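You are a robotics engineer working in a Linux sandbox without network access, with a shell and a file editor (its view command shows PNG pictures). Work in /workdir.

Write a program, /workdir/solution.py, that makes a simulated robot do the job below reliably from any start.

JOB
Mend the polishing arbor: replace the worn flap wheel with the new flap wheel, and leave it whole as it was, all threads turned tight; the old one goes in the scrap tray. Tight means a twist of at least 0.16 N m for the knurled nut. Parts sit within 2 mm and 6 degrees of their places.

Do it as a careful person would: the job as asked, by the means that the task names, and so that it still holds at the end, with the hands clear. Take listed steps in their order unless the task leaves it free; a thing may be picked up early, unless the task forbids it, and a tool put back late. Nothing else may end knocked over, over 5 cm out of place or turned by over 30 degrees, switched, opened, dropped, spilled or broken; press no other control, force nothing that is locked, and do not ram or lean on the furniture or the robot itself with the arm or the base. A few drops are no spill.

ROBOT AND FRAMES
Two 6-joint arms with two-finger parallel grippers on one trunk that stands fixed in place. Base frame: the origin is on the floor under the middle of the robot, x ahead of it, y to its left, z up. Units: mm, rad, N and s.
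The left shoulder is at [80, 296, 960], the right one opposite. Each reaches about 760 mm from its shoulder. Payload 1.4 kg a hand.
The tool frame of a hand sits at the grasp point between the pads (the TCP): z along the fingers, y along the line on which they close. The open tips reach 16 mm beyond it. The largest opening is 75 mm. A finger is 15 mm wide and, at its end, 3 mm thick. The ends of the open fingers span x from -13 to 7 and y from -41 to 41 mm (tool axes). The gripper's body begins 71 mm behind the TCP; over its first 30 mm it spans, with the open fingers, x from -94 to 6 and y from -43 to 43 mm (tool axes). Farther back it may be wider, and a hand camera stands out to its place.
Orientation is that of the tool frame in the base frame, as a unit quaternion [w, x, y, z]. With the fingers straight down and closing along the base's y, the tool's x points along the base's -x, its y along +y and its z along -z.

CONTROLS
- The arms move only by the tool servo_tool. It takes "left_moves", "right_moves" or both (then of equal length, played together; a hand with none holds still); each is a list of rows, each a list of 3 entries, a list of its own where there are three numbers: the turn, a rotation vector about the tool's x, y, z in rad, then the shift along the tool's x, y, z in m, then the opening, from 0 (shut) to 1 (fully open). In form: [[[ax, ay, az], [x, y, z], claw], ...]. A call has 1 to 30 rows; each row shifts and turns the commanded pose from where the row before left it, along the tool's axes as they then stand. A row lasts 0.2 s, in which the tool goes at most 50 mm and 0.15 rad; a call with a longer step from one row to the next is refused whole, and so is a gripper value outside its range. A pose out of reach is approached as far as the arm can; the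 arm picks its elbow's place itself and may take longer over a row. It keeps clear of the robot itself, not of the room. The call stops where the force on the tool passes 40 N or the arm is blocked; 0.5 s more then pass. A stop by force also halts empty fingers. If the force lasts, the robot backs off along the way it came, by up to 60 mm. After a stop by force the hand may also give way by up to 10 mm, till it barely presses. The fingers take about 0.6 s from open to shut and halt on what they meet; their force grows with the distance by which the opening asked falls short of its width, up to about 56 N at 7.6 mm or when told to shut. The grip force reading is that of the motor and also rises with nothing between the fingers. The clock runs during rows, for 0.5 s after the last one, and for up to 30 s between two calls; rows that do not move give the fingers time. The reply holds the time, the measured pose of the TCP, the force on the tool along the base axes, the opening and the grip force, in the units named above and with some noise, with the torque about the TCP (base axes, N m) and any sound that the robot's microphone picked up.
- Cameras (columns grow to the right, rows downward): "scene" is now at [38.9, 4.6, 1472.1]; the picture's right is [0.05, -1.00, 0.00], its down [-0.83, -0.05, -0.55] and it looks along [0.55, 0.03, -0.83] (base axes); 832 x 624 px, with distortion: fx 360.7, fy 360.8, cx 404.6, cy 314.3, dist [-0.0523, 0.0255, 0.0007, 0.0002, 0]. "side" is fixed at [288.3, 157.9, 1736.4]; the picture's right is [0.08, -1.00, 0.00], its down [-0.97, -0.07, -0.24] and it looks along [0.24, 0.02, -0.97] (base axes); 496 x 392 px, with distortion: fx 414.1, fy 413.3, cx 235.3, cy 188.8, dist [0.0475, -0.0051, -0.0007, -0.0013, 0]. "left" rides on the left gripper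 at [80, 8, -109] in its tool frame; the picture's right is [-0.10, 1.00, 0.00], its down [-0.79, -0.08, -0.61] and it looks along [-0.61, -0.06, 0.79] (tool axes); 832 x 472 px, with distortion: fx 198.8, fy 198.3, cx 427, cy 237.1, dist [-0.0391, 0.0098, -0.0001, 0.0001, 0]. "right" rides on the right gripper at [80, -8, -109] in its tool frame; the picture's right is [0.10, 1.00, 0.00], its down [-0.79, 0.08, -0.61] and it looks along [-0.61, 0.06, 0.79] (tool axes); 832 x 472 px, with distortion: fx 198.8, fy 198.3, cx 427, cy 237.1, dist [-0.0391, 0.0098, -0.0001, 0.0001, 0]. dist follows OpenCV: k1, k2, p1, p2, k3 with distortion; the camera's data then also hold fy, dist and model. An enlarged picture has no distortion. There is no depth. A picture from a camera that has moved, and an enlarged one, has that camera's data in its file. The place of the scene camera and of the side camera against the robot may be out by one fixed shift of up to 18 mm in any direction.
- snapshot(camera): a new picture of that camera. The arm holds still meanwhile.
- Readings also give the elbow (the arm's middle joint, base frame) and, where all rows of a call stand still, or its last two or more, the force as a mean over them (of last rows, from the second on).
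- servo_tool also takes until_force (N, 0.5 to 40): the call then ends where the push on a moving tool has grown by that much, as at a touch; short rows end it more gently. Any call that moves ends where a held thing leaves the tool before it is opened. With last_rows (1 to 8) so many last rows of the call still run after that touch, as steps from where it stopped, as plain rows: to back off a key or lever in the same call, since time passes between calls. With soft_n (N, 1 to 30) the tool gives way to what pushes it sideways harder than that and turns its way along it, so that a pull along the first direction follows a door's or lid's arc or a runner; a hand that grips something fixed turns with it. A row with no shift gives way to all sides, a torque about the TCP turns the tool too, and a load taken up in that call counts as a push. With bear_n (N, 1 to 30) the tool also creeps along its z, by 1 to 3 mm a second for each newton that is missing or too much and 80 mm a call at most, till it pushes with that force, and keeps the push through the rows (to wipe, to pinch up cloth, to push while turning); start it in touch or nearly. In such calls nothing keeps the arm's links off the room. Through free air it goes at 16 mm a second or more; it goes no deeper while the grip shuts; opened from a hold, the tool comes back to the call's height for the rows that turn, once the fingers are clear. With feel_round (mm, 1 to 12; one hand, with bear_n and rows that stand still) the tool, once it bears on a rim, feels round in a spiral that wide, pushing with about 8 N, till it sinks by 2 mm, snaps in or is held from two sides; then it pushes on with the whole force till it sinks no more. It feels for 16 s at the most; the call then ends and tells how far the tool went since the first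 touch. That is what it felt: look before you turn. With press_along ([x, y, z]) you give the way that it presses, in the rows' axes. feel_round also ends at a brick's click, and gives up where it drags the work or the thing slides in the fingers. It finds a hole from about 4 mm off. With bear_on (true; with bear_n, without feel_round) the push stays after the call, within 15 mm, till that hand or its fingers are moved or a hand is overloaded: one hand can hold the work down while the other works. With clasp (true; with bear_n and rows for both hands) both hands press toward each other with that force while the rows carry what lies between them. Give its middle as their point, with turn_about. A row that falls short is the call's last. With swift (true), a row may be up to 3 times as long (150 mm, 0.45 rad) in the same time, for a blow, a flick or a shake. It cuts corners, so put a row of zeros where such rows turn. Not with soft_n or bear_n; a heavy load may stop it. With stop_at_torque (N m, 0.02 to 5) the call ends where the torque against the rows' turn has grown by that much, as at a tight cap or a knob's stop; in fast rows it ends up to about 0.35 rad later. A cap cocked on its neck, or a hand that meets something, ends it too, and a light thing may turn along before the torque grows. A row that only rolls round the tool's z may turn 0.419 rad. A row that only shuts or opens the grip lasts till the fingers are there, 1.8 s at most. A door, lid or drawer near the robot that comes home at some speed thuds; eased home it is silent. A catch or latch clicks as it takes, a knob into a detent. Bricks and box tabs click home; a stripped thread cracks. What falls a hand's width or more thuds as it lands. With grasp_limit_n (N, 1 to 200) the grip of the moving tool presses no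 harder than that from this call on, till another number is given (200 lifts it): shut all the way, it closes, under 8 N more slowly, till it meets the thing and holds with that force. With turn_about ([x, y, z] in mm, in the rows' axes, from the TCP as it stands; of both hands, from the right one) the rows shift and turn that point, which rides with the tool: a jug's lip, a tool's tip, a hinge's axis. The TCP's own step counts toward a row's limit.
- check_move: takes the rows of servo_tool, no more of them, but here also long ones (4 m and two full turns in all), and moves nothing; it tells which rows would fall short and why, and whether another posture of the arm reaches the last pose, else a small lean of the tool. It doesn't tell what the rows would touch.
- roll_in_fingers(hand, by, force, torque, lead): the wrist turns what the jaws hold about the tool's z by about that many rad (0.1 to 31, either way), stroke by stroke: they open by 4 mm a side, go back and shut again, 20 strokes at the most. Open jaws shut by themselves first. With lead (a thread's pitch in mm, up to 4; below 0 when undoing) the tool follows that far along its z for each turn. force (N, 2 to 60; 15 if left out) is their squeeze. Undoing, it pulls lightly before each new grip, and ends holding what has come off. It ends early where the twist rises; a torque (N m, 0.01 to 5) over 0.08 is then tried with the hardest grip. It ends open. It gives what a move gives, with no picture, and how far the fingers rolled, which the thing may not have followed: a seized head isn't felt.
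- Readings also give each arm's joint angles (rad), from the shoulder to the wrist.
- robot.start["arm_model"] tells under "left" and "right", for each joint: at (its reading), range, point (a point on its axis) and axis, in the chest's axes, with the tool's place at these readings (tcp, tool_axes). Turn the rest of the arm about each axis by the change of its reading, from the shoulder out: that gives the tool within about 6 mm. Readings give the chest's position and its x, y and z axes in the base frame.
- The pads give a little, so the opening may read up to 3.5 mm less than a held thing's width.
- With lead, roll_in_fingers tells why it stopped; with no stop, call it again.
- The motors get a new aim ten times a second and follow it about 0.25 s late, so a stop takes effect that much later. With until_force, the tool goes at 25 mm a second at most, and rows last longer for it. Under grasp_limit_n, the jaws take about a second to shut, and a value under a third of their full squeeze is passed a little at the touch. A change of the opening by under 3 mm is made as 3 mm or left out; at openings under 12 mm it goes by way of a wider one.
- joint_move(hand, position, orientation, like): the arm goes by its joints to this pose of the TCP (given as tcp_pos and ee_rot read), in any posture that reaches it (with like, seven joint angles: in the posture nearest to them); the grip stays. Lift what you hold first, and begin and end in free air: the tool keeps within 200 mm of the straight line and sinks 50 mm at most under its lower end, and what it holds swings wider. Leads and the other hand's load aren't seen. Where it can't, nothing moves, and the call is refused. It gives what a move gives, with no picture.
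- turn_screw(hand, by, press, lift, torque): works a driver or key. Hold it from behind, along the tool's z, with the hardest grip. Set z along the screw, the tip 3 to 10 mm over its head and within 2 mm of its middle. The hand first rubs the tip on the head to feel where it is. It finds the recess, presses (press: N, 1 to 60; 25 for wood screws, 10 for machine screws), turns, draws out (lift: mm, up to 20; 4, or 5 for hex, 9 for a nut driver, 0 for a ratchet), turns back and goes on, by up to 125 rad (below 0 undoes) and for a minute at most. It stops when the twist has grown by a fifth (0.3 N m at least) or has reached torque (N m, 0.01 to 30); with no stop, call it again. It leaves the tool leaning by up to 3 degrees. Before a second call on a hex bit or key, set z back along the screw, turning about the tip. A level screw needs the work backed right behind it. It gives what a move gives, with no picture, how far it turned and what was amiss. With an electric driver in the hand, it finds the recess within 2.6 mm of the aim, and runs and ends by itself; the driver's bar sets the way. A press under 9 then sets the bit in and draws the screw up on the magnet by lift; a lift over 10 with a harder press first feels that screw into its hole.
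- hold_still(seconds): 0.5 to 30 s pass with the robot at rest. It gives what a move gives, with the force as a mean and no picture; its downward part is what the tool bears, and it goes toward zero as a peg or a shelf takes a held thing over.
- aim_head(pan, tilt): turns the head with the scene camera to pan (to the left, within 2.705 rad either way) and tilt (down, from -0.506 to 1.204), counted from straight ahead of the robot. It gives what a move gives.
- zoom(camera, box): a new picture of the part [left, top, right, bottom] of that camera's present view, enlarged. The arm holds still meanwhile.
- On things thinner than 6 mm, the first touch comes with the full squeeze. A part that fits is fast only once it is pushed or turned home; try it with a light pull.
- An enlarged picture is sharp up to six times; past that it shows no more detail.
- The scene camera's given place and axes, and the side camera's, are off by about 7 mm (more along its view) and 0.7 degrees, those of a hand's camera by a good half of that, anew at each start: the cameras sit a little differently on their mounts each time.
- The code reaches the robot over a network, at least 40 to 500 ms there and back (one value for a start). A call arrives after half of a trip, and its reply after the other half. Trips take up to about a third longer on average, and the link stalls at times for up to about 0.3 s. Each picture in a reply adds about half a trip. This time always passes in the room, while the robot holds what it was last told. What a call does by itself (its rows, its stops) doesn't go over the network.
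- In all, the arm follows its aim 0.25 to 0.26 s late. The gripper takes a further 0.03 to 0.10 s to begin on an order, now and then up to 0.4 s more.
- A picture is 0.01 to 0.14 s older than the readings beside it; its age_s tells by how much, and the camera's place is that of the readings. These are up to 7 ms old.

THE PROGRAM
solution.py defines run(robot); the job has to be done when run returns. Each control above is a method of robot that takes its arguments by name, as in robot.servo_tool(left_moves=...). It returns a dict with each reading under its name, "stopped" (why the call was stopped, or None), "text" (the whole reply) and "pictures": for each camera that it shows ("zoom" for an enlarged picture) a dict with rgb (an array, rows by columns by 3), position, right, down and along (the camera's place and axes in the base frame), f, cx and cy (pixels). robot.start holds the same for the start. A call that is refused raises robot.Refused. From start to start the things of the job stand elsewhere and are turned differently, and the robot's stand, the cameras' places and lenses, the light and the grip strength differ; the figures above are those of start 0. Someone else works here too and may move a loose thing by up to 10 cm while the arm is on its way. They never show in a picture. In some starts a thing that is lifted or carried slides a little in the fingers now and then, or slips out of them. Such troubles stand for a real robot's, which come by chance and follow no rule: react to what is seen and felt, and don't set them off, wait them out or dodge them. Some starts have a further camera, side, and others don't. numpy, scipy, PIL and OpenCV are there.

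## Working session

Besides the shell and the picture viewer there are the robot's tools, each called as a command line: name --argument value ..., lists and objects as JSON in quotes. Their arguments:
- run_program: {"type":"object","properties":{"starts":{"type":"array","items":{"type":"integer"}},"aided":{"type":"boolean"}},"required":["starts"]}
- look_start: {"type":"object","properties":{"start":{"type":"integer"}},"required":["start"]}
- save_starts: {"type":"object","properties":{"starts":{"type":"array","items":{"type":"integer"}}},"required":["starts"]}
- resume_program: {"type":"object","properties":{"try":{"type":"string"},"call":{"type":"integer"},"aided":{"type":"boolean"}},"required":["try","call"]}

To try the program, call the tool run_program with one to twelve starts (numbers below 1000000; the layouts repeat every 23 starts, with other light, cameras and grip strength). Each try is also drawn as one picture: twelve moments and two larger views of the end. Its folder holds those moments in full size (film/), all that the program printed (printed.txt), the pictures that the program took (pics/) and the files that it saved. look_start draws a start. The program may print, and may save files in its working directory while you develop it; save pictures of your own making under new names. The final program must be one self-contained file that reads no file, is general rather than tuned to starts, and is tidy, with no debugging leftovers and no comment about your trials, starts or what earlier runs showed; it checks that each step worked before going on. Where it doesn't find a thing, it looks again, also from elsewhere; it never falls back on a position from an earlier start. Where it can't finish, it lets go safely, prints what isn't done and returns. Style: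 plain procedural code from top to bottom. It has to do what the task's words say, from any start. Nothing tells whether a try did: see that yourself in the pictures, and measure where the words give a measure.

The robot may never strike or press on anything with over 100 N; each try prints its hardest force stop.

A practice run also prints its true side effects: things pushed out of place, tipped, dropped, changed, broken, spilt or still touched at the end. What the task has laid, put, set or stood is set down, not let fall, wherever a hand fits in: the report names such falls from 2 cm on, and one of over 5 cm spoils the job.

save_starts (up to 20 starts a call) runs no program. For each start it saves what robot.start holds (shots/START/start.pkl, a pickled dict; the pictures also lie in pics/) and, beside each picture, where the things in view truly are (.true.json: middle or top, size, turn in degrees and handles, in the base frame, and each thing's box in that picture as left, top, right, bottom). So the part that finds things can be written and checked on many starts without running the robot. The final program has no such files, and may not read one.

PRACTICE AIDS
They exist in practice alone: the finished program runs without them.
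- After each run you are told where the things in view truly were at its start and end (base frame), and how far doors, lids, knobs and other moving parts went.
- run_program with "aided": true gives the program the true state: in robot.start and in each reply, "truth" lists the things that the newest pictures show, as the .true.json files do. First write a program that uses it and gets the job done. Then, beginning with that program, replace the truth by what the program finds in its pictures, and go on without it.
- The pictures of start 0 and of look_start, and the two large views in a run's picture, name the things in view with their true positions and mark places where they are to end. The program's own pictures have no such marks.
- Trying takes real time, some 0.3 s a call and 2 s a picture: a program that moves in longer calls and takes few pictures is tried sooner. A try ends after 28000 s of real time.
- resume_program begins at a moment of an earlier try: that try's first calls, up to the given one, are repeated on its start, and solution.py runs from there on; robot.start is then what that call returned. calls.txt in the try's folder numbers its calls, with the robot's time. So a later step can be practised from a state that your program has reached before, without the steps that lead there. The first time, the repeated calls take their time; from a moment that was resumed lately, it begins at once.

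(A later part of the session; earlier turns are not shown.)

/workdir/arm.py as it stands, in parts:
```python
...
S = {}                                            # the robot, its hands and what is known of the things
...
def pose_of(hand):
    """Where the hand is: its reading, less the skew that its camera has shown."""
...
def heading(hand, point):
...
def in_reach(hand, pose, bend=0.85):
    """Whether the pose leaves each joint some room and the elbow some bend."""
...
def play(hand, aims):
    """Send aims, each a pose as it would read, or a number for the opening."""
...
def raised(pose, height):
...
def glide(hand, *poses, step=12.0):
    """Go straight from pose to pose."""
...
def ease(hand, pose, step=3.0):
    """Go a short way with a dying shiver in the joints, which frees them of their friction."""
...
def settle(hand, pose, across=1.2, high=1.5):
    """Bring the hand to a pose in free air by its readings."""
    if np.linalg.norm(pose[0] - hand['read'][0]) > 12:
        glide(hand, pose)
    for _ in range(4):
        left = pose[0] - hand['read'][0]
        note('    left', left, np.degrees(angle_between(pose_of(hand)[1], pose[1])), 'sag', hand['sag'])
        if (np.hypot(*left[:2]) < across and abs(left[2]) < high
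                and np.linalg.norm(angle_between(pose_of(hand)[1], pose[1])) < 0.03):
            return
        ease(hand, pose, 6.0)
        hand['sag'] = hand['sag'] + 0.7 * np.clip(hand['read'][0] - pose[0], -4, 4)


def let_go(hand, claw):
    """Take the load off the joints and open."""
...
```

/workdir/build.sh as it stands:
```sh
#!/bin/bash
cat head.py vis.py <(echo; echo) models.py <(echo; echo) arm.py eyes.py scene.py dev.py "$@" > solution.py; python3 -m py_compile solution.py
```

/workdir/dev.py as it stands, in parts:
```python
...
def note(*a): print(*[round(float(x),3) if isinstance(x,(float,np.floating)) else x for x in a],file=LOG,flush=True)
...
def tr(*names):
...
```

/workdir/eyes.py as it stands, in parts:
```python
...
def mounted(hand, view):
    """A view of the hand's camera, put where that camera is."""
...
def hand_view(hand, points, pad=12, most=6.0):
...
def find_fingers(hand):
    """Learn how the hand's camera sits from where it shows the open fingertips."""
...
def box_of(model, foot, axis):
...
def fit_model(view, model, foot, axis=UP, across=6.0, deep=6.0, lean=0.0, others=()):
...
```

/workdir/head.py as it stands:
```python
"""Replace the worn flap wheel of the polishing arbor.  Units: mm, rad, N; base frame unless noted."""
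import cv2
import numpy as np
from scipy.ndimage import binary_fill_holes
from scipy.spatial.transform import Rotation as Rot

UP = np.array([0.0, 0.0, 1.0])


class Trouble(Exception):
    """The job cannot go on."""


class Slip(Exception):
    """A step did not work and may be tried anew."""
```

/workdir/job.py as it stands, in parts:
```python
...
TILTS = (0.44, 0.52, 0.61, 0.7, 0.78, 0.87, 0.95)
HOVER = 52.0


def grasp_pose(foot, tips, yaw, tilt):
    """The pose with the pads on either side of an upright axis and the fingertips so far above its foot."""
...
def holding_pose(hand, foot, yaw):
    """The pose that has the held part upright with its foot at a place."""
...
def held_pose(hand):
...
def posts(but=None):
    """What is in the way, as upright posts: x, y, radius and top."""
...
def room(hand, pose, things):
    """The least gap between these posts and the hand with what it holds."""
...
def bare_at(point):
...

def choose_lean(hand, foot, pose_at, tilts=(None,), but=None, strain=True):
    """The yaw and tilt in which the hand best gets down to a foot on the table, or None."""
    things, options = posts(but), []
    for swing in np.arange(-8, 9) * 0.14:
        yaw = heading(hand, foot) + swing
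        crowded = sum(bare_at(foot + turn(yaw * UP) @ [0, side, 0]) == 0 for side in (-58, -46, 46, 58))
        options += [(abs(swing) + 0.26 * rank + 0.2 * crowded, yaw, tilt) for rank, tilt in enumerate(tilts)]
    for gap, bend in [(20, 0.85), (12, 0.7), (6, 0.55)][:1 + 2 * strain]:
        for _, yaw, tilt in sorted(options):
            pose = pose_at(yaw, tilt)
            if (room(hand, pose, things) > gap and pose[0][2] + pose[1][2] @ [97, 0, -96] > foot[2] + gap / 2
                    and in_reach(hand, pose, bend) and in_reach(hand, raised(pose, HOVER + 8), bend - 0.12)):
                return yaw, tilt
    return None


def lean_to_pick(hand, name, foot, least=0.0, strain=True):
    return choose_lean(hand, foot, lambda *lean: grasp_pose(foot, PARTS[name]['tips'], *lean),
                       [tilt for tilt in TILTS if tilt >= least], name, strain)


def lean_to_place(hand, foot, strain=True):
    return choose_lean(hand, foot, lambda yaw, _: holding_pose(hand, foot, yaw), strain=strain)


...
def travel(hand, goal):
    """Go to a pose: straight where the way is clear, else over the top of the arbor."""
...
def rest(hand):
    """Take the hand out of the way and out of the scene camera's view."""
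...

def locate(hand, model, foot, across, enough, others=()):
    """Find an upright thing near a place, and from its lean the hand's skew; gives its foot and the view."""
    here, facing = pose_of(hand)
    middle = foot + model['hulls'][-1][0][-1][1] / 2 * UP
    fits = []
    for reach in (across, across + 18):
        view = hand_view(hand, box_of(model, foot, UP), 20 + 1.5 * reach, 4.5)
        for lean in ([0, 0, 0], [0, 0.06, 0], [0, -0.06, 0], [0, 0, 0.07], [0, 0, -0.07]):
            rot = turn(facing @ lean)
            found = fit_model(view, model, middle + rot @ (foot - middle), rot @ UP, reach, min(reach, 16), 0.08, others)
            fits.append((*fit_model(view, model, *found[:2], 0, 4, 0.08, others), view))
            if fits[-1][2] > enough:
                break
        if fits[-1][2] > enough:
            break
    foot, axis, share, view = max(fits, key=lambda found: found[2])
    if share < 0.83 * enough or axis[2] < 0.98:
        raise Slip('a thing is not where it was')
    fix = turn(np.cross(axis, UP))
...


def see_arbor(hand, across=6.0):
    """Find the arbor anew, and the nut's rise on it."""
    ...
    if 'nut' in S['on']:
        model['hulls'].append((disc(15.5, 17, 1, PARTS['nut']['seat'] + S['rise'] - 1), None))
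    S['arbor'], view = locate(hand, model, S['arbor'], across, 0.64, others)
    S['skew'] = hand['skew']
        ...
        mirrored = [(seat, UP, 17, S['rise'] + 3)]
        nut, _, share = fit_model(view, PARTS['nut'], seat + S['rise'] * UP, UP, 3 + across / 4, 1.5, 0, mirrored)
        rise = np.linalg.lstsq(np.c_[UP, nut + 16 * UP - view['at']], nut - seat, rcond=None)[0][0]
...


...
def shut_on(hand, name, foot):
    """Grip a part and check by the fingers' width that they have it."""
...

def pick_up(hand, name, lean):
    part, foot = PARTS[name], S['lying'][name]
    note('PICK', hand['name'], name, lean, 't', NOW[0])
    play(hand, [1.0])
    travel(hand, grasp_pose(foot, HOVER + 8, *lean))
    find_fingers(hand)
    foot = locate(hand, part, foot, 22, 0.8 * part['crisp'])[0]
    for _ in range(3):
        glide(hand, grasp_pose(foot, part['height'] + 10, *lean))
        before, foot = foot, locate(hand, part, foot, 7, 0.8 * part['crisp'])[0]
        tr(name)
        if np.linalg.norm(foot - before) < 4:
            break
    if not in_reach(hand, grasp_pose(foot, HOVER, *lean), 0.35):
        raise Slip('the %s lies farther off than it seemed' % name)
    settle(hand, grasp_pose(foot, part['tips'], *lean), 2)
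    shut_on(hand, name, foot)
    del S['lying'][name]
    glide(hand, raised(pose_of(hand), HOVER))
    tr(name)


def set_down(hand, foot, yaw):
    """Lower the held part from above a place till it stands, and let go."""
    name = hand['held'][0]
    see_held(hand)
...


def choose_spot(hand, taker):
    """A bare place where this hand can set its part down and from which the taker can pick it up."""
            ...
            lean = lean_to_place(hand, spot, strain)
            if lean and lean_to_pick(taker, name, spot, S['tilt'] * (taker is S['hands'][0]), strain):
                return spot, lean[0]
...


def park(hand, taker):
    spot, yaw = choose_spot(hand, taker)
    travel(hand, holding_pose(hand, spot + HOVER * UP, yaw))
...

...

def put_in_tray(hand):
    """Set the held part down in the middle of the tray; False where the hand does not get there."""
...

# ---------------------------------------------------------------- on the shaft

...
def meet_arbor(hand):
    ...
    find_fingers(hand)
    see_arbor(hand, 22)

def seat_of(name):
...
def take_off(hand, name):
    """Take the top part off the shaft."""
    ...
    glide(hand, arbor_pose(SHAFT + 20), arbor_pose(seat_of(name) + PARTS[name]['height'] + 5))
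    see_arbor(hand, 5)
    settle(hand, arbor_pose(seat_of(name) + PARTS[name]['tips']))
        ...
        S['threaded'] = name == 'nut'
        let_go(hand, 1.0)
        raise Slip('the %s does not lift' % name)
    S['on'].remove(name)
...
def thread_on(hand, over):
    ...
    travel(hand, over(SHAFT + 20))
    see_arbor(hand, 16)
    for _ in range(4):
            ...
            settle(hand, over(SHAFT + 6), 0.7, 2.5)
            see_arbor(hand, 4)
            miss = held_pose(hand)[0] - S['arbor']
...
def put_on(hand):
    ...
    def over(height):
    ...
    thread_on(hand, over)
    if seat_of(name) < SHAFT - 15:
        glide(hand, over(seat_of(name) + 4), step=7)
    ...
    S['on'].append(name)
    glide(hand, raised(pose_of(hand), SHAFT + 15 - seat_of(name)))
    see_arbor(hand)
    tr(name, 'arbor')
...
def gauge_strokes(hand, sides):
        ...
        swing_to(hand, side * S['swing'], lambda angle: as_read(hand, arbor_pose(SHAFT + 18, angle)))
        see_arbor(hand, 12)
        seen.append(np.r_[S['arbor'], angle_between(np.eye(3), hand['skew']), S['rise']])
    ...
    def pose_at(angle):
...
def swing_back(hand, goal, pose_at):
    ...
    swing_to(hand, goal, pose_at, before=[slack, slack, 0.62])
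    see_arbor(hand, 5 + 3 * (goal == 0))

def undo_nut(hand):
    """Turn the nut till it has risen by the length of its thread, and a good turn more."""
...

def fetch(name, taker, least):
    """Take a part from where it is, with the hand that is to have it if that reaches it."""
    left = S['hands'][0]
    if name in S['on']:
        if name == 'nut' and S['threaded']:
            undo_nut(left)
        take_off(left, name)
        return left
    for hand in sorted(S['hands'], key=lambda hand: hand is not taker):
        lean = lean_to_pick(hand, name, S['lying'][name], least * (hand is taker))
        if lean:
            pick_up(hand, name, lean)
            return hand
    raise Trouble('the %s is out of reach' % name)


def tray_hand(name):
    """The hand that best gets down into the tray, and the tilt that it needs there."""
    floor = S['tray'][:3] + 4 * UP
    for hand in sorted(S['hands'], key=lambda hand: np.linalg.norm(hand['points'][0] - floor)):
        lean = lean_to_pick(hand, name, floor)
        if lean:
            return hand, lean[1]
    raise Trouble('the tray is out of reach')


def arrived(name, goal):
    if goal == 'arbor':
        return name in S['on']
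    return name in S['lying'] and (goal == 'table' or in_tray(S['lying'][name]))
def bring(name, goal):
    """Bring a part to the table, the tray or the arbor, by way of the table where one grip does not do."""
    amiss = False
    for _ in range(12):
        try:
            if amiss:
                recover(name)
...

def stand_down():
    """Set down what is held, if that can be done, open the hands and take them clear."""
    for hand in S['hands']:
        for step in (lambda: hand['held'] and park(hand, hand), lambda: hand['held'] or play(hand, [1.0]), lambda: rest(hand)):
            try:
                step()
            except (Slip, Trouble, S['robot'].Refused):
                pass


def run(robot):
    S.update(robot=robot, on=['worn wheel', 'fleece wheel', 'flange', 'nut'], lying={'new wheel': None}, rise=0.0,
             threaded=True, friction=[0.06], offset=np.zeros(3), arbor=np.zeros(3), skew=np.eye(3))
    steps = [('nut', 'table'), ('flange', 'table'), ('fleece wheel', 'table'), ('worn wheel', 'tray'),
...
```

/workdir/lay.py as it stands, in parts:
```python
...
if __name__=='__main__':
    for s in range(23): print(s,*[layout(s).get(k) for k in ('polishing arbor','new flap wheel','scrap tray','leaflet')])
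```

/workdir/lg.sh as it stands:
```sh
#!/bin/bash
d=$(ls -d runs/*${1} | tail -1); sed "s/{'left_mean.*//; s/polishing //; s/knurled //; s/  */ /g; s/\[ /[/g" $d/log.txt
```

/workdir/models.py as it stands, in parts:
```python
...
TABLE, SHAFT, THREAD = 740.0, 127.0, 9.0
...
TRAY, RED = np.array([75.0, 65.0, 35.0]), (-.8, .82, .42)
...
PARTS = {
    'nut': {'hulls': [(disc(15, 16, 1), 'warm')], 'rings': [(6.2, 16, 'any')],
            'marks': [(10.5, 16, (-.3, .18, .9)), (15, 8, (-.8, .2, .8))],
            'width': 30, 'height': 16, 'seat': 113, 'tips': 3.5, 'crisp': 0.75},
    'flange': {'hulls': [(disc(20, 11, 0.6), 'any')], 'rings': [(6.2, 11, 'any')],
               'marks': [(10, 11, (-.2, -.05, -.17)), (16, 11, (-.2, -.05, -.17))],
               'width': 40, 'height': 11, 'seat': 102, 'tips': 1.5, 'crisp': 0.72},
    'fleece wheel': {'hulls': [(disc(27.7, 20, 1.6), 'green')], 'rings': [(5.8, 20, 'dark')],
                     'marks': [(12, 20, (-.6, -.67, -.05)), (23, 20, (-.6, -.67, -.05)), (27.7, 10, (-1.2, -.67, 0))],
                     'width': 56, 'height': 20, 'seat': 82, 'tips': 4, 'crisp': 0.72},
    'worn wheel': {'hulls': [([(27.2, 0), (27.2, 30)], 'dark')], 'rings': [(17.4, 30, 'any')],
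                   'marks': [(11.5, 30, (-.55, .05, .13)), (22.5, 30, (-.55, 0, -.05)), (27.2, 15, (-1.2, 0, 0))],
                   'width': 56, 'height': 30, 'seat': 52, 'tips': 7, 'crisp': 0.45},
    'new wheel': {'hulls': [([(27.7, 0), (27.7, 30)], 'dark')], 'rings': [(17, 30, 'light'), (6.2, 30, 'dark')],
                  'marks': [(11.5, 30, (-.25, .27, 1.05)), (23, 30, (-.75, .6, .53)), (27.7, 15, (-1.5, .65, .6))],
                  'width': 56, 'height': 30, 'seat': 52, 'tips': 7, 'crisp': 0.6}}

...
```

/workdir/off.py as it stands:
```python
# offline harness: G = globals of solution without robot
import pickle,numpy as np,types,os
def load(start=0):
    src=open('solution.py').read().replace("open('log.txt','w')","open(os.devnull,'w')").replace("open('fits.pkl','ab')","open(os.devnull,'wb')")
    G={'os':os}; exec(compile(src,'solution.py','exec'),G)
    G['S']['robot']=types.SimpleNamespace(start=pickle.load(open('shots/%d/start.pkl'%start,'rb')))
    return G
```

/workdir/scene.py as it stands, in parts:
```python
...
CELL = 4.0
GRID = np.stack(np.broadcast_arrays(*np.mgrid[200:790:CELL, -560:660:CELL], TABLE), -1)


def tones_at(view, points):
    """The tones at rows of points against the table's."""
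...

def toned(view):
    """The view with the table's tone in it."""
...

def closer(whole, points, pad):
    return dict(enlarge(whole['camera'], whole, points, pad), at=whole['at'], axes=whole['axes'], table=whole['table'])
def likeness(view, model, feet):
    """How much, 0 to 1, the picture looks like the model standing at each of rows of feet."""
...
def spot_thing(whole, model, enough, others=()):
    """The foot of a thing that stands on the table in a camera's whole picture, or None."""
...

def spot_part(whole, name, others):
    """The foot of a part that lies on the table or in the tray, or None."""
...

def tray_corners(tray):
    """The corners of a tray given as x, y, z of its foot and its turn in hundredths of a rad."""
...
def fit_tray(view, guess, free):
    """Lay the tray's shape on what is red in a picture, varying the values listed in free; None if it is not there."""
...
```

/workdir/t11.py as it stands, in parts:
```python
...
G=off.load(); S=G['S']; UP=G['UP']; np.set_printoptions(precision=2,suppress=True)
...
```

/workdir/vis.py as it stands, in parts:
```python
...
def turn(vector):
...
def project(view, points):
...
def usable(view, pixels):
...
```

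```bash
cd /workdir && cp job.py job_019.py && python3 - <<'E'
def sub(f,old,new,n=1):
    s=open(f).read(); assert s.count(old)>=1,(f,old); open(f,'w').write(s.replace(old,new) if n==0 else s.replace(old,new,n))
def between(f,a,b,new):
    s=open(f).read(); i=s.index(a); j=s.index(b,i); open(f,'w').write(s[:i]+new+s[j:])

between('scene.py','def toned(','def closer(','''def toned(view, points=GRID[30:110, 70:250]):
    """The view with the table's tone in it, which is that of most of these points."""
    seen = usable(view, project(view, points.reshape(-1, 3)))
    if not seen.any():
        raise Slip('the table is not in view')
    return dict(view, table=np.median(tones_at(dict(view, table=0), points).reshape(-1, 3)[seen], 0))


''')
sub('scene.py',"GRID = np.stack(np.broadcast_arrays(*np.mgrid[200:790:CELL, -560:660:CELL], TABLE), -1)\n",
"GRID = np.stack(np.broadcast_arrays(*np.mgrid[200:790:CELL, -560:660:CELL], TABLE), -1)\nAROUND = np.stack(np.broadcast_arrays(*np.mgrid[-48:49:3.0, -48:49:3.0], 0), -1)\n")
between('scene.py','def spot_part(','def tray_corners(','''def lying_model(name, ground=(0, 0, 0)):
    """A part with the tone of the ground around it."""
    part = PARTS[name]
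    return dict(part, marks=part['marks'] + [(part['width'] / 2 + 10, 0, ground)])


def spot_part(whole, name, others):
    """The foot of a part that lies on the table or in the tray, or None."""
    foot = spot_thing(whole, lying_model(name), 0.5, others)
    if foot is None:
        on_red = dict(lying_model(name, RED), hulls=[(PARTS[name]['hulls'][0][0], 'green')])
        foot = spot_thing(whole, on_red, 0.3, others)
    return foot


''')
between('job.py','def locate(','def see_arbor(','''def sight(hand, model, foot):
    """The place near a foot at which the hand's camera best shows a thing's tones."""
    view = toned(hand_view(hand, box_of(model, foot, UP), 75), foot + 2 * AROUND)
    scores = likeness(view, model, foot + AROUND)
    note('sight', AROUND.reshape(-1, 3)[scores.argmax()], scores.max())
    if scores.max() < 0.25:
        raise Slip('a thing is not where it was')
    return foot + AROUND.reshape(-1, 3)[scores.argmax()]


def locate(hand, model, foot, sure, enough, others=()):
    """Find an upright thing near a place, and from its lean the hand's skew; gives its foot and the view."""
    here, facing = pose_of(hand)
    half = model['hulls'][-1][0][-1][1] / 2
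    fits = []
    for near in (sure, False):
        guess = foot if near else sight(hand, model, foot)
        view = hand_view(hand, box_of(model, guess, UP), 28 if near else 38, 4.5)
        for lean in ([0, 0, 0], [0, 0.06, 0], [0, -0.06, 0], [0, 0, 0.07], [0, 0, -0.07]):
            axis = turn(facing @ lean) @ UP
            found = fit_model(view, model, guess + half * (UP - axis), axis, *((6, 6) if near else (10, 16)), 0.08, others)
            fits.append((*fit_model(view, model, *found[:2], 0, 4, 0.08, others), view))
            if fits[-1][2] > enough:
                break
        if fits[-1][2] > enough:
            break
    foot, axis, share, view = max(fits, key=lambda found: found[2])
    if share < 0.85 * enough or axis[2] < 0.98 or abs(foot[2] - TABLE) > 28:
        raise Slip('a thing is not where it was')
    fix = turn(np.cross(axis, UP))
    hand['skew'] = fix @ hand['skew']
    return here + fix @ (foot - here), mounted(hand, view)


''')
sub('job.py',"def see_arbor(hand, across=6.0):","def see_arbor(hand, sure=True):")
sub('job.py',"locate(hand, model, S['arbor'], across, 0.64, others)","locate(hand, model, S['arbor'], sure, 0.66, others)")
sub('job.py',"UP, 3 + across / 4, 1.5, 0, mirrored)","UP, 5, 1.5, 0, mirrored)")
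sub('job.py',"see_arbor(hand, 22)","see_arbor(hand, sure=False)")
sub('job.py',"see_arbor(hand, 16)","see_arbor(hand, sure=False)")
sub('job.py',"see_arbor(hand, 12)","see_arbor(hand, sure=False)")
sub('job.py',"see_arbor(hand, 5 + 3 * (goal == 0))","see_arbor(hand)")
sub('job.py',"see_arbor(hand, 5)","see_arbor(hand)")
sub('job.py',"see_arbor(hand, 4)","see_arbor(hand)",0)
between('job.py','def pick_up(','def set_down(','''def pick_up(hand, name, lean):
    part, foot = lying_model(name), S['lying'][name]
    note('PICK', hand['name'], name, lean, 't', NOW[0])
    play(hand, [1.0])
    travel(hand, grasp_pose(foot, HOVER + 8, *lean))
    find_fingers(hand)
    foot = locate(hand, part, foot, False, part['sharp'])[0]
    for _ in range(3):
        pose = grasp_pose(foot, part['tips'], *lean)
        if room(hand, pose, posts(name)) < 0 or not in_reach(hand, raised(pose, HOVER), 0.35):
            break
        glide(hand, grasp_pose(foot, part['height'] + 10, *lean))
        before, foot = foot, locate(hand, part, foot, False, part['sharp'])[0]
        tr(name)
        if np.linalg.norm(foot - before) < 6:
            settle(hand, grasp_pose(foot, part['tips'], *lean), 2)
            shut_on(hand, name, foot)
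            del S['lying'][name]
            glide(hand, raised(pose_of(hand), HOVER))
            tr(name)
            return
    raise Slip('the %s does not lie as it seemed' % name)


''')
sub('models.py',"'tips': 3.5, 'crisp': 0.75}","'tips': 3.5, 'crisp': 0.75, 'sharp': 0.65}")
sub('models.py',"'tips': 1.5, 'crisp': 0.72}","'tips': 1.5, 'crisp': 0.72, 'sharp': 0.58}")
sub('models.py',"'tips': 4, 'crisp': 0.72}","'tips': 4, 'crisp': 0.72, 'sharp': 0.6}")
sub('models.py',"'tips': 7, 'crisp': 0.45}","'tips': 7, 'crisp': 0.45, 'sharp': 0.45}")
sub('models.py',"'tips': 7, 'crisp': 0.6}","'tips': 7, 'crisp': 0.6, 'sharp': 0.48}")
E
for s in 3 4 6 7 8 10 11 12; do ./lg.sh 019_start$s | awk '/^PICK/{p=1; printf "\n%s %s: ",$3,$4} /^held|^SLIP/{p=0} p&&/fit#/{printf "%s ",$NF}' ; done | cut -c1-110 | sort | uniq | head -60
```

```text
flange (np.float64(-0.20112281890038744),: 0.805 0.82 0.865 0.865 0.98 0.98 
flange (np.float64(-0.37676384804063145),: 0.742 0.742 0.883 0.883 0.97 0.97 
flange (np.float64(-0.38589531731313137),: 0.75 0.75 0.841 0.841 0.891 0.891 
flange (np.float64(-0.7755004427552686),: 0.762 0.773 0.927 0.927 0.979 0.979 
flange (np.float64(-0.7827767355044729),: 0.68 0.688 0.683 0.683 0.827 0.827 
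flange (np.float64(-0.7873206342638536),: 0.688 0.664 0.698 0.69 0.71 0.718 0.822 0.832 
flange (np.float64(0.017263784381681413),: 0.75 0.75 0.873 0.873 0.887 0.887 
flange (np.float64(0.03440016077312421),: 0.797 0.789 0.945 0.945 1.0 1.0 
flange (np.float64(0.0935042152521879),: 0.695 0.695 0.93 0.93 1.0 1.0 
fleece wheel: 0.878 0.878 0.872 0.872 0.841 0.841 
fleece wheel: 0.878 0.884 0.847 0.841 0.833 0.833 
fleece wheel: 0.89 0.89 0.0 0.0 0.0 0.006 0.006 0.006 0.0 0.012 0.006 0.006 0.047 0.047 0.053 0.053 0.034 0.05
fleece wheel: 0.901 0.901 0.849 0.849 0.856 0.857 
fleece wheel: 0.906 0.906 0.855 0.855 0.842 0.842 
fleece wheel: 0.906 0.906 0.872 0.872 0.874 0.874 
fleece wheel: 0.907 0.907 0.841 0.841 0.86 0.86 
fleece wheel: 0.924 0.918 0.876 0.876 0.856 0.856 
fleece wheel: 0.924 0.924 0.866 0.866 0.847 0.847 
new wheel: 0.573 0.569 0.6 0.588 0.561 0.561 0.573 0.571 0.469 0.479 0.25 0.25 0.321 0.366 0.277 0.292 0.261 0
new wheel: 0.585 0.588 0.523 0.519 0.589 0.589 0.625 0.589 0.452 0.593 0.28 0.27 0.28 0.286 0.406 0.41 0.266 0
new wheel: 0.596 0.592 0.669 0.677 0.595 0.595 0.619 0.6 0.526 0.472 0.333 0.319 0.498 0.59 0.348 0.338 0.271 
new wheel: 0.6 0.6 0.542 0.538 0.678 0.668 
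new wheel: 0.635 0.665 0.673 0.662 0.628 0.618 
new wheel: 0.677 0.677 0.654 0.681 0.61 0.614 
new wheel: 0.677 0.681 0.688 0.7 0.575 0.575 0.588 0.575 0.495 0.491 0.306 0.311 0.491 0.495 0.364 0.368 0.214
new wheel: 0.685 0.673 0.708 0.673 0.657 0.657 
new wheel: 0.7 0.646 0.612 0.623 0.515 0.515 0.612 0.612 
new wheel: 0.765 0.765 0.596 0.6 0.691 0.691 
nut (np.float64(-0.17573617385818988),: 0.929 0.938 0.83 0.83 0.963 0.975 
nut (np.float64(-0.19546362617402704),: 0.947 0.965 0.821 0.821 0.952 0.952 
nut (np.float64(-0.35832441712281293),: 0.974 0.965 0.816 0.816 0.988 0.988 
nut (np.float64(-0.5607663954192362),: 0.911 0.92 0.745 0.745 0.975 0.975 
nut (np.float64(-0.8190858687804946),: 0.912 0.912 0.83 0.839 0.928 0.928 
nut (np.float64(-0.8416589552174847),: 0.921 0.912 0.833 0.816 0.963 0.951 
nut (np.float64(-0.9211065965238424),: 0.92 0.964 0.812 0.812 0.935 0.935 
nut (np.float64(-0.9531240502976001),: 0.921 0.912 0.83 0.83 0.951 0.951 
worn wheel: 0.232 0.232 0.228 0.223 0.295 0.268 0.223 0.228 0.281 0.261 0.241 0.223 0.183 0.183 0.201 0.237 0.
worn wheel: 0.254 0.326 0.705 0.701 0.589 0.594 0.574 0.562 
worn wheel: 0.295 0.312 0.286 0.339 0.272 0.243 0.326 0.312 0.312 0.268 0.295 0.348 0.254 0.246 0.299 0.321 0.
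worn wheel: 0.647 0.647 0.509 0.509 0.615 0.632 
worn wheel: 0.665 0.67 0.621 0.607 0.611 0.606 
worn wheel: 0.67 0.652 0.567 0.571 0.605 0.628 
worn wheel: 0.683 0.674 0.607 0.607 0.618 0.612 
worn wheel: 0.705 0.683 0.554 0.562 0.592 0.592 
worn wheel: 0.71 0.705 0.679 0.674 0.632 0.632 
```

```bash
cd /workdir && cat > ed.py <<'E'
def sub(f,old,new,n=1):
    s=open(f).read(); assert s.count(old)>=1,(f,old); open(f,'w').write(s.replace(old,new) if n==0 else s.replace(old,new,n))
def between(f,a,b,new):
    s=open(f).read(); i=s.index(a); j=s.index(b,i); open(f,'w').write(s[:i]+new+s[j:])
E
python3 - <<'E'
from ed import *
import re
s=open('models.py').read(); s=re.sub(r", 'sharp': [\d.]+","",s).replace("'crisp': 0.45","'crisp': 0.52"); open('models.py','w').write(s)
sub('job.py',"part['sharp']","0.8 * part['crisp']",0)
sub('arm.py',"""        hand['sag'] = hand['sag'] + 0.7 * np.clip(hand['read'][0] - pose[0], -4, 4)
""","""        hand['sag'] = hand['sag'] + 0.7 * np.clip(hand['read'][0] - pose[0], -4, 4)
    if np.linalg.norm(pose[0] - hand['read'][0]) > 7:
        raise Slip('the hand does not get to its place')
""")
between('job.py','def choose_lean(','def lean_to_place(','''def choose_lean(hand, foot, pose_at, tilts=(None,), but=None, strain=True):
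    """The yaw and tilt in which the hand best gets down to a foot on the table, or None."""
    things, options = posts(but), []
    for swing in np.arange(-8, 9) * 0.14:
        yaw = heading(hand, foot) + swing
        crowded = sum(bare_at(foot + turn(yaw * UP) @ [0, side, 0]) == 0 for side in (-58, -46, 46, 58))
        options += [(abs(swing - S['side']) + 0.26 * rank + 0.2 * crowded, yaw, tilt) for rank, tilt in enumerate(tilts)]
    for gap, bend in [(20, 0.85), (12, 0.7), (6, 0.55)][:1 + 2 * strain]:
        for _, yaw, tilt in sorted(options):
            pose = pose_at(yaw, tilt)
            wrist, camera = pose[0] + [[-44, 0, -200], [97, 0, -96]] @ pose[1].T
            if (wrist[0] > BODY_FRONT + gap and camera[2] > foot[2] + gap / 2 and room(hand, pose, things) > gap
                    and in_reach(hand, pose, bend) and in_reach(hand, raised(pose, HOVER + 8), bend - 0.12)):
                return yaw, tilt
    return None


def lean_to_pick(hand, name, foot, least=0.0, strain=True):
    return choose_lean(hand, foot, lambda *lean: grasp_pose(foot, PARTS[name]['tips'], *lean),
                       [tilt for tilt in TILTS + (0.3, 0.15, 0.0) if tilt >= least], name, strain)


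''')
sub('job.py',"HOVER = 52.0\n","HOVER = 52.0\nBODY_FRONT = 264.0  # the least x at which the robot's body leaves room for a wrist\n")
between('job.py','def put_in_tray(','# ---------------------------------------------------------------- on the shaft','''def tray_spots():
    """Places on the tray's floor, the middle first."""
    spots = [[0, 0, 4], [22, 0, 4], [-22, 0, 4], [22, 14, 4], [22, -14, 4], [-22, 14, 4], [-22, -14, 4]]
    return S['tray'][:3] + spots @ turn(S['tray'][3] / 100 * UP).T


def put_in_tray(hand):
    """Set the held part down in the tray; False where the hand does not get there."""
    for _ in range(4):
        for strain, floor in product((False, hand is S['hands'][1] or S['tray'][1] > 0), tray_spots()):
            lean = lean_to_place(hand, floor, strain)
            if lean:
                break
        else:
            return False
        travel(hand, holding_pose(hand, floor + (HOVER + 8) * UP, lean[0]))
        view = hand_view(hand, tray_corners(S['tray']), 120)
        rim = np.int32(project(view, np.array(box_of(PARTS[hand['held'][0]], *held_pose(hand)))))
        cv2.fillConvexPoly(view['covered'], cv2.convexHull(rim), 1)
        tray = fit_tray(view, np.r_[S['tray'][:2], TABLE, S['tray'][3]], [0, 1, 2, 3])
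        if tray is None:
            break
        shift, S['tray'] = (tray - S['tray'])[:3], tray
        tr('tray')
        if np.hypot(*shift[:2]) < 15:
            set_down(hand, floor + shift, lean[0])
            return True
    raise Slip('the tray is not where it was')


''')
sub('head.py',"import cv2\n","from itertools import product\n\nimport cv2\n")
between('job.py','def fetch(','def arrived(','''def fetch(name, taker, least):
    """Take a part from where it is; if it can be, with the hand and the tilt that are needed where it is to go."""
    left = S['hands'][0]
    if name in S['on']:
        if name == 'nut' and S['threaded']:
            undo_nut(left)
        take_off(left, name)
        return left
    foot = S['lying'][name]
    nearest = sorted(S['hands'], key=lambda hand: np.linalg.norm(hand['points'][0] - foot))
    for hand, tilt in [(taker, least), (nearest[0], 0), (nearest[1], 0)]:
        lean = lean_to_pick(hand, name, foot, tilt)
        if lean:
            pick_up(hand, name, lean)
            return hand
    raise Trouble('the %s is out of reach' % name)


def tray_hand(name):
    """The hand that best gets down into the tray, and the tilt that it needs there."""
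    nearest = sorted(S['hands'], key=lambda hand: np.linalg.norm(hand['points'][0] - S['tray'][:3]))
    for hand, strain, floor in product(nearest, (False, True), tray_spots()):
        lean = lean_to_pick(hand, name, floor, TILTS[0], strain)
        if lean:
            return hand, lean[1]
    raise Trouble('the tray is out of reach')


''')
sub('job.py',"""    amiss = False
    for _ in range(12):
        try:
""","""    amiss = False
    for S['side'] in (0, 0, 0, 0.3, -0.3) * 3:
        try:
""")
between('job.py',"    if seat_of(name) < SHAFT - 15:","    let_go(hand, 1.0)\n    S['on'].append","""    seat = seat_of(name)
    if seat < SHAFT - 15:
        glide(hand, over(seat + 4), step=7)
        for depth in (3, 9, 15):
            ease(hand, over(seat - depth))
            if held_pose(hand)[0][2] < S['arbor'][2] + seat + 3:
                break
    tr(name, 'arbor')
    if held_pose(hand)[0][2] > S['arbor'][2] + seat + 8:
        raise Slip('the %s sticks on the shaft' % name)
""")
sub('job.py',"    glide(hand, raised(pose_of(hand), SHAFT + 15 - seat_of(name)))","    glide(hand, raised(pose_of(hand), SHAFT + 15 - seat))")
sub('job.py',"threaded=True, friction","side=0, threaded=True, friction")
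E
./build.sh job.py; cat t11.py
```

```text
import off,numpy as np,time
from lay import layout
G=off.load(); S=G['S']; UP=G['UP']; np.set_printoptions(precision=2,suppress=True)
S.update(on=[],rise=0.,skew=np.eye(3),bare=np.full(G['GRID'].shape[:2],100.))
L,R=S['hands']=G['new_hand']('left'),G['new_hand']('right')
rng=np.random.default_rng(0); bad=0;n=0
for s in range(1):
    T=layout(s); S['arbor']=np.r_[T['polishing arbor'][:2],740.]; t=T['scrap tray']; S['tray']=np.array([t[0],t[1],740,np.radians(t[2])*100]); w=np.r_[T['new flap wheel'][:2],740.]
    S['lying']={'new wheel':w}; G['plan_strokes'](L); t0=time.time()
    lean=G['lean_to_pick'](L,'new wheel',w,S['tilt']); th,tt=G['tray_hand']('worn wheel')
    o=[]
    for k in range(8):
        p=w+90*np.r_[np.cos(k*np.pi/4),np.sin(k*np.pi/4),0]
        if np.linalg.norm(p-S['arbor'])<70 or np.linalg.norm((p-S['tray'][:3]))<105: o.append('.'); continue
        S['lying']={'new wheel':p}
        o.append('L' if G['lean_to_pick'](L,'new wheel',p,S['tilt']) else 'R' if G['lean_to_pick'](R,'new wheel',p) else 'X%d'%np.linalg.norm((p-L['points'][0])[:2]))
    print(s,S['tilt'],S['swing'],lean and (round(lean[0]-G['heading'](L,w),2),lean[1]),th['name'],tt,*o,'%.1fs'%(time.time()-t0))
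for h in (L,R): print([G['in_reach'](h,G['rest_pose'](h,a)) for a in (0,1.15,1.3)])
```

```bash
cd /workdir && python3 - <<'E'
from ed import *
sub('job.py',"def choose_spot(hand, taker):","def choose_spot(hand, taker, least):")
sub('job.py',"lean_to_pick(taker, name, spot, S['tilt'] * (taker is S['hands'][0]), strain)","lean_to_pick(taker, name, spot, least, strain)")
sub('job.py',"def park(hand, taker):\n    spot, yaw = choose_spot(hand, taker)","def park(hand, taker, least):\n    spot, yaw = choose_spot(hand, taker, least)")
sub('job.py',"                park(hand, taker)","                park(hand, taker, least)")
between('job.py','def stand_down(','def run(','''def stand_down():
    """Set down what is held, open the hands and take them clear, each as far as that can be done."""
    for hand in S['hands']:
        with suppress(Slip, Trouble, S['robot'].Refused):
            if hand['held']:
                park(hand, hand, 0)
        with suppress(Slip, Trouble, S['robot'].Refused):
            if not hand['held']:
                play(hand, [1.0])
            rest(hand)


''')
sub('head.py',"from itertools","from contextlib import suppress\nfrom itertools")
sub('t11.py',"range(1)","range(23)"); sub('t11.py',"S.update(on=[]","S.update(side=0,on=[]")
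sub('t11.py',"else 'R' if","else 'l' if G['lean_to_pick'](L,'new wheel',p) else 'R' if")
E
./build.sh job.py; python3 t11.py
```

```text
0 0.44 1.05 (np.float64(0.14), 0.52) right 0.44 L L L L L . . L 1.5s
1 0.44 1.05 (np.float64(0.0), 0.44) right 0.44 L L L L L L . L 0.1s
2 0.44 1.05 (np.float64(0.0), 0.44) right 0.44 L . L L L L L L 0.1s
3 0.44 1.05 (np.float64(-0.28), 0.44) right 0.44 L L L L . . . L 0.6s
4 0.44 1.05 (np.float64(0.0), 0.44) right 0.44 . . L L L L L L 0.1s
5 0.44 1.05 (np.float64(0.0), 0.44) right 0.44 L L L L L L L L 0.1s
6 0.52 0.75 (np.float64(0.0), 0.52) right 0.44 L L L L L L L L 0.1s
7 0.44 1.05 (np.float64(0.0), 0.44) right 0.44 L L L L L L L L 0.1s
8 0.44 0.9 (np.float64(0.0), 0.44) right 0.44 L L L L L L L L 0.1s
9 0.44 1.05 (np.float64(-0.28), 0.61) right 0.44 X697 L L L . L L L 10.3s
10 0.44 1.05 (np.float64(0.0), 0.52) right 0.44 L L L L . L L L 1.7s
11 0.44 1.05 (np.float64(0.0), 0.44) right 0.44 L L L L L . . L 0.0s
12 0.44 1.05 (np.float64(0.0), 0.44) right 0.44 L L L l l L . . 0.1s
13 0.44 1.05 (np.float64(0.0), 0.44) right 0.44 L L L L L L L L 0.5s
14 0.44 1.05 (np.float64(0.0), 0.44) right 0.44 L L L L L L L L 0.2s
15 0.44 1.05 (np.float64(0.0), 0.44) right 0.44 L L L L L L L L 0.1s
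16 0.44 1.05 (np.float64(0.0), 0.44) right 0.44 L L L L l L L L 0.1s
17 0.44 1.05 (np.float64(0.0), 0.44) right 0.44 L L L L L L L . 0.1s
18 0.44 1.05 (np.float64(0.0), 0.44) left 0.44 L L L L L L L L 0.1s
19 0.44 1.05 (np.float64(0.0), 0.44) right 0.44 L L L L L L L L 0.1s
20 0.44 1.05 (np.float64(0.0), 0.44) right 0.44 L L L L L . L L 0.3s
21 0.44 0.9 (np.float64(0.0), 0.44) right 0.44 L L L L L L L L 0.4s
22 0.44 1.05 (np.float64(0.0), 0.52) right 0.44 L L L L L L L L 2.2s
[True, False, False]
[True, False, False]
```

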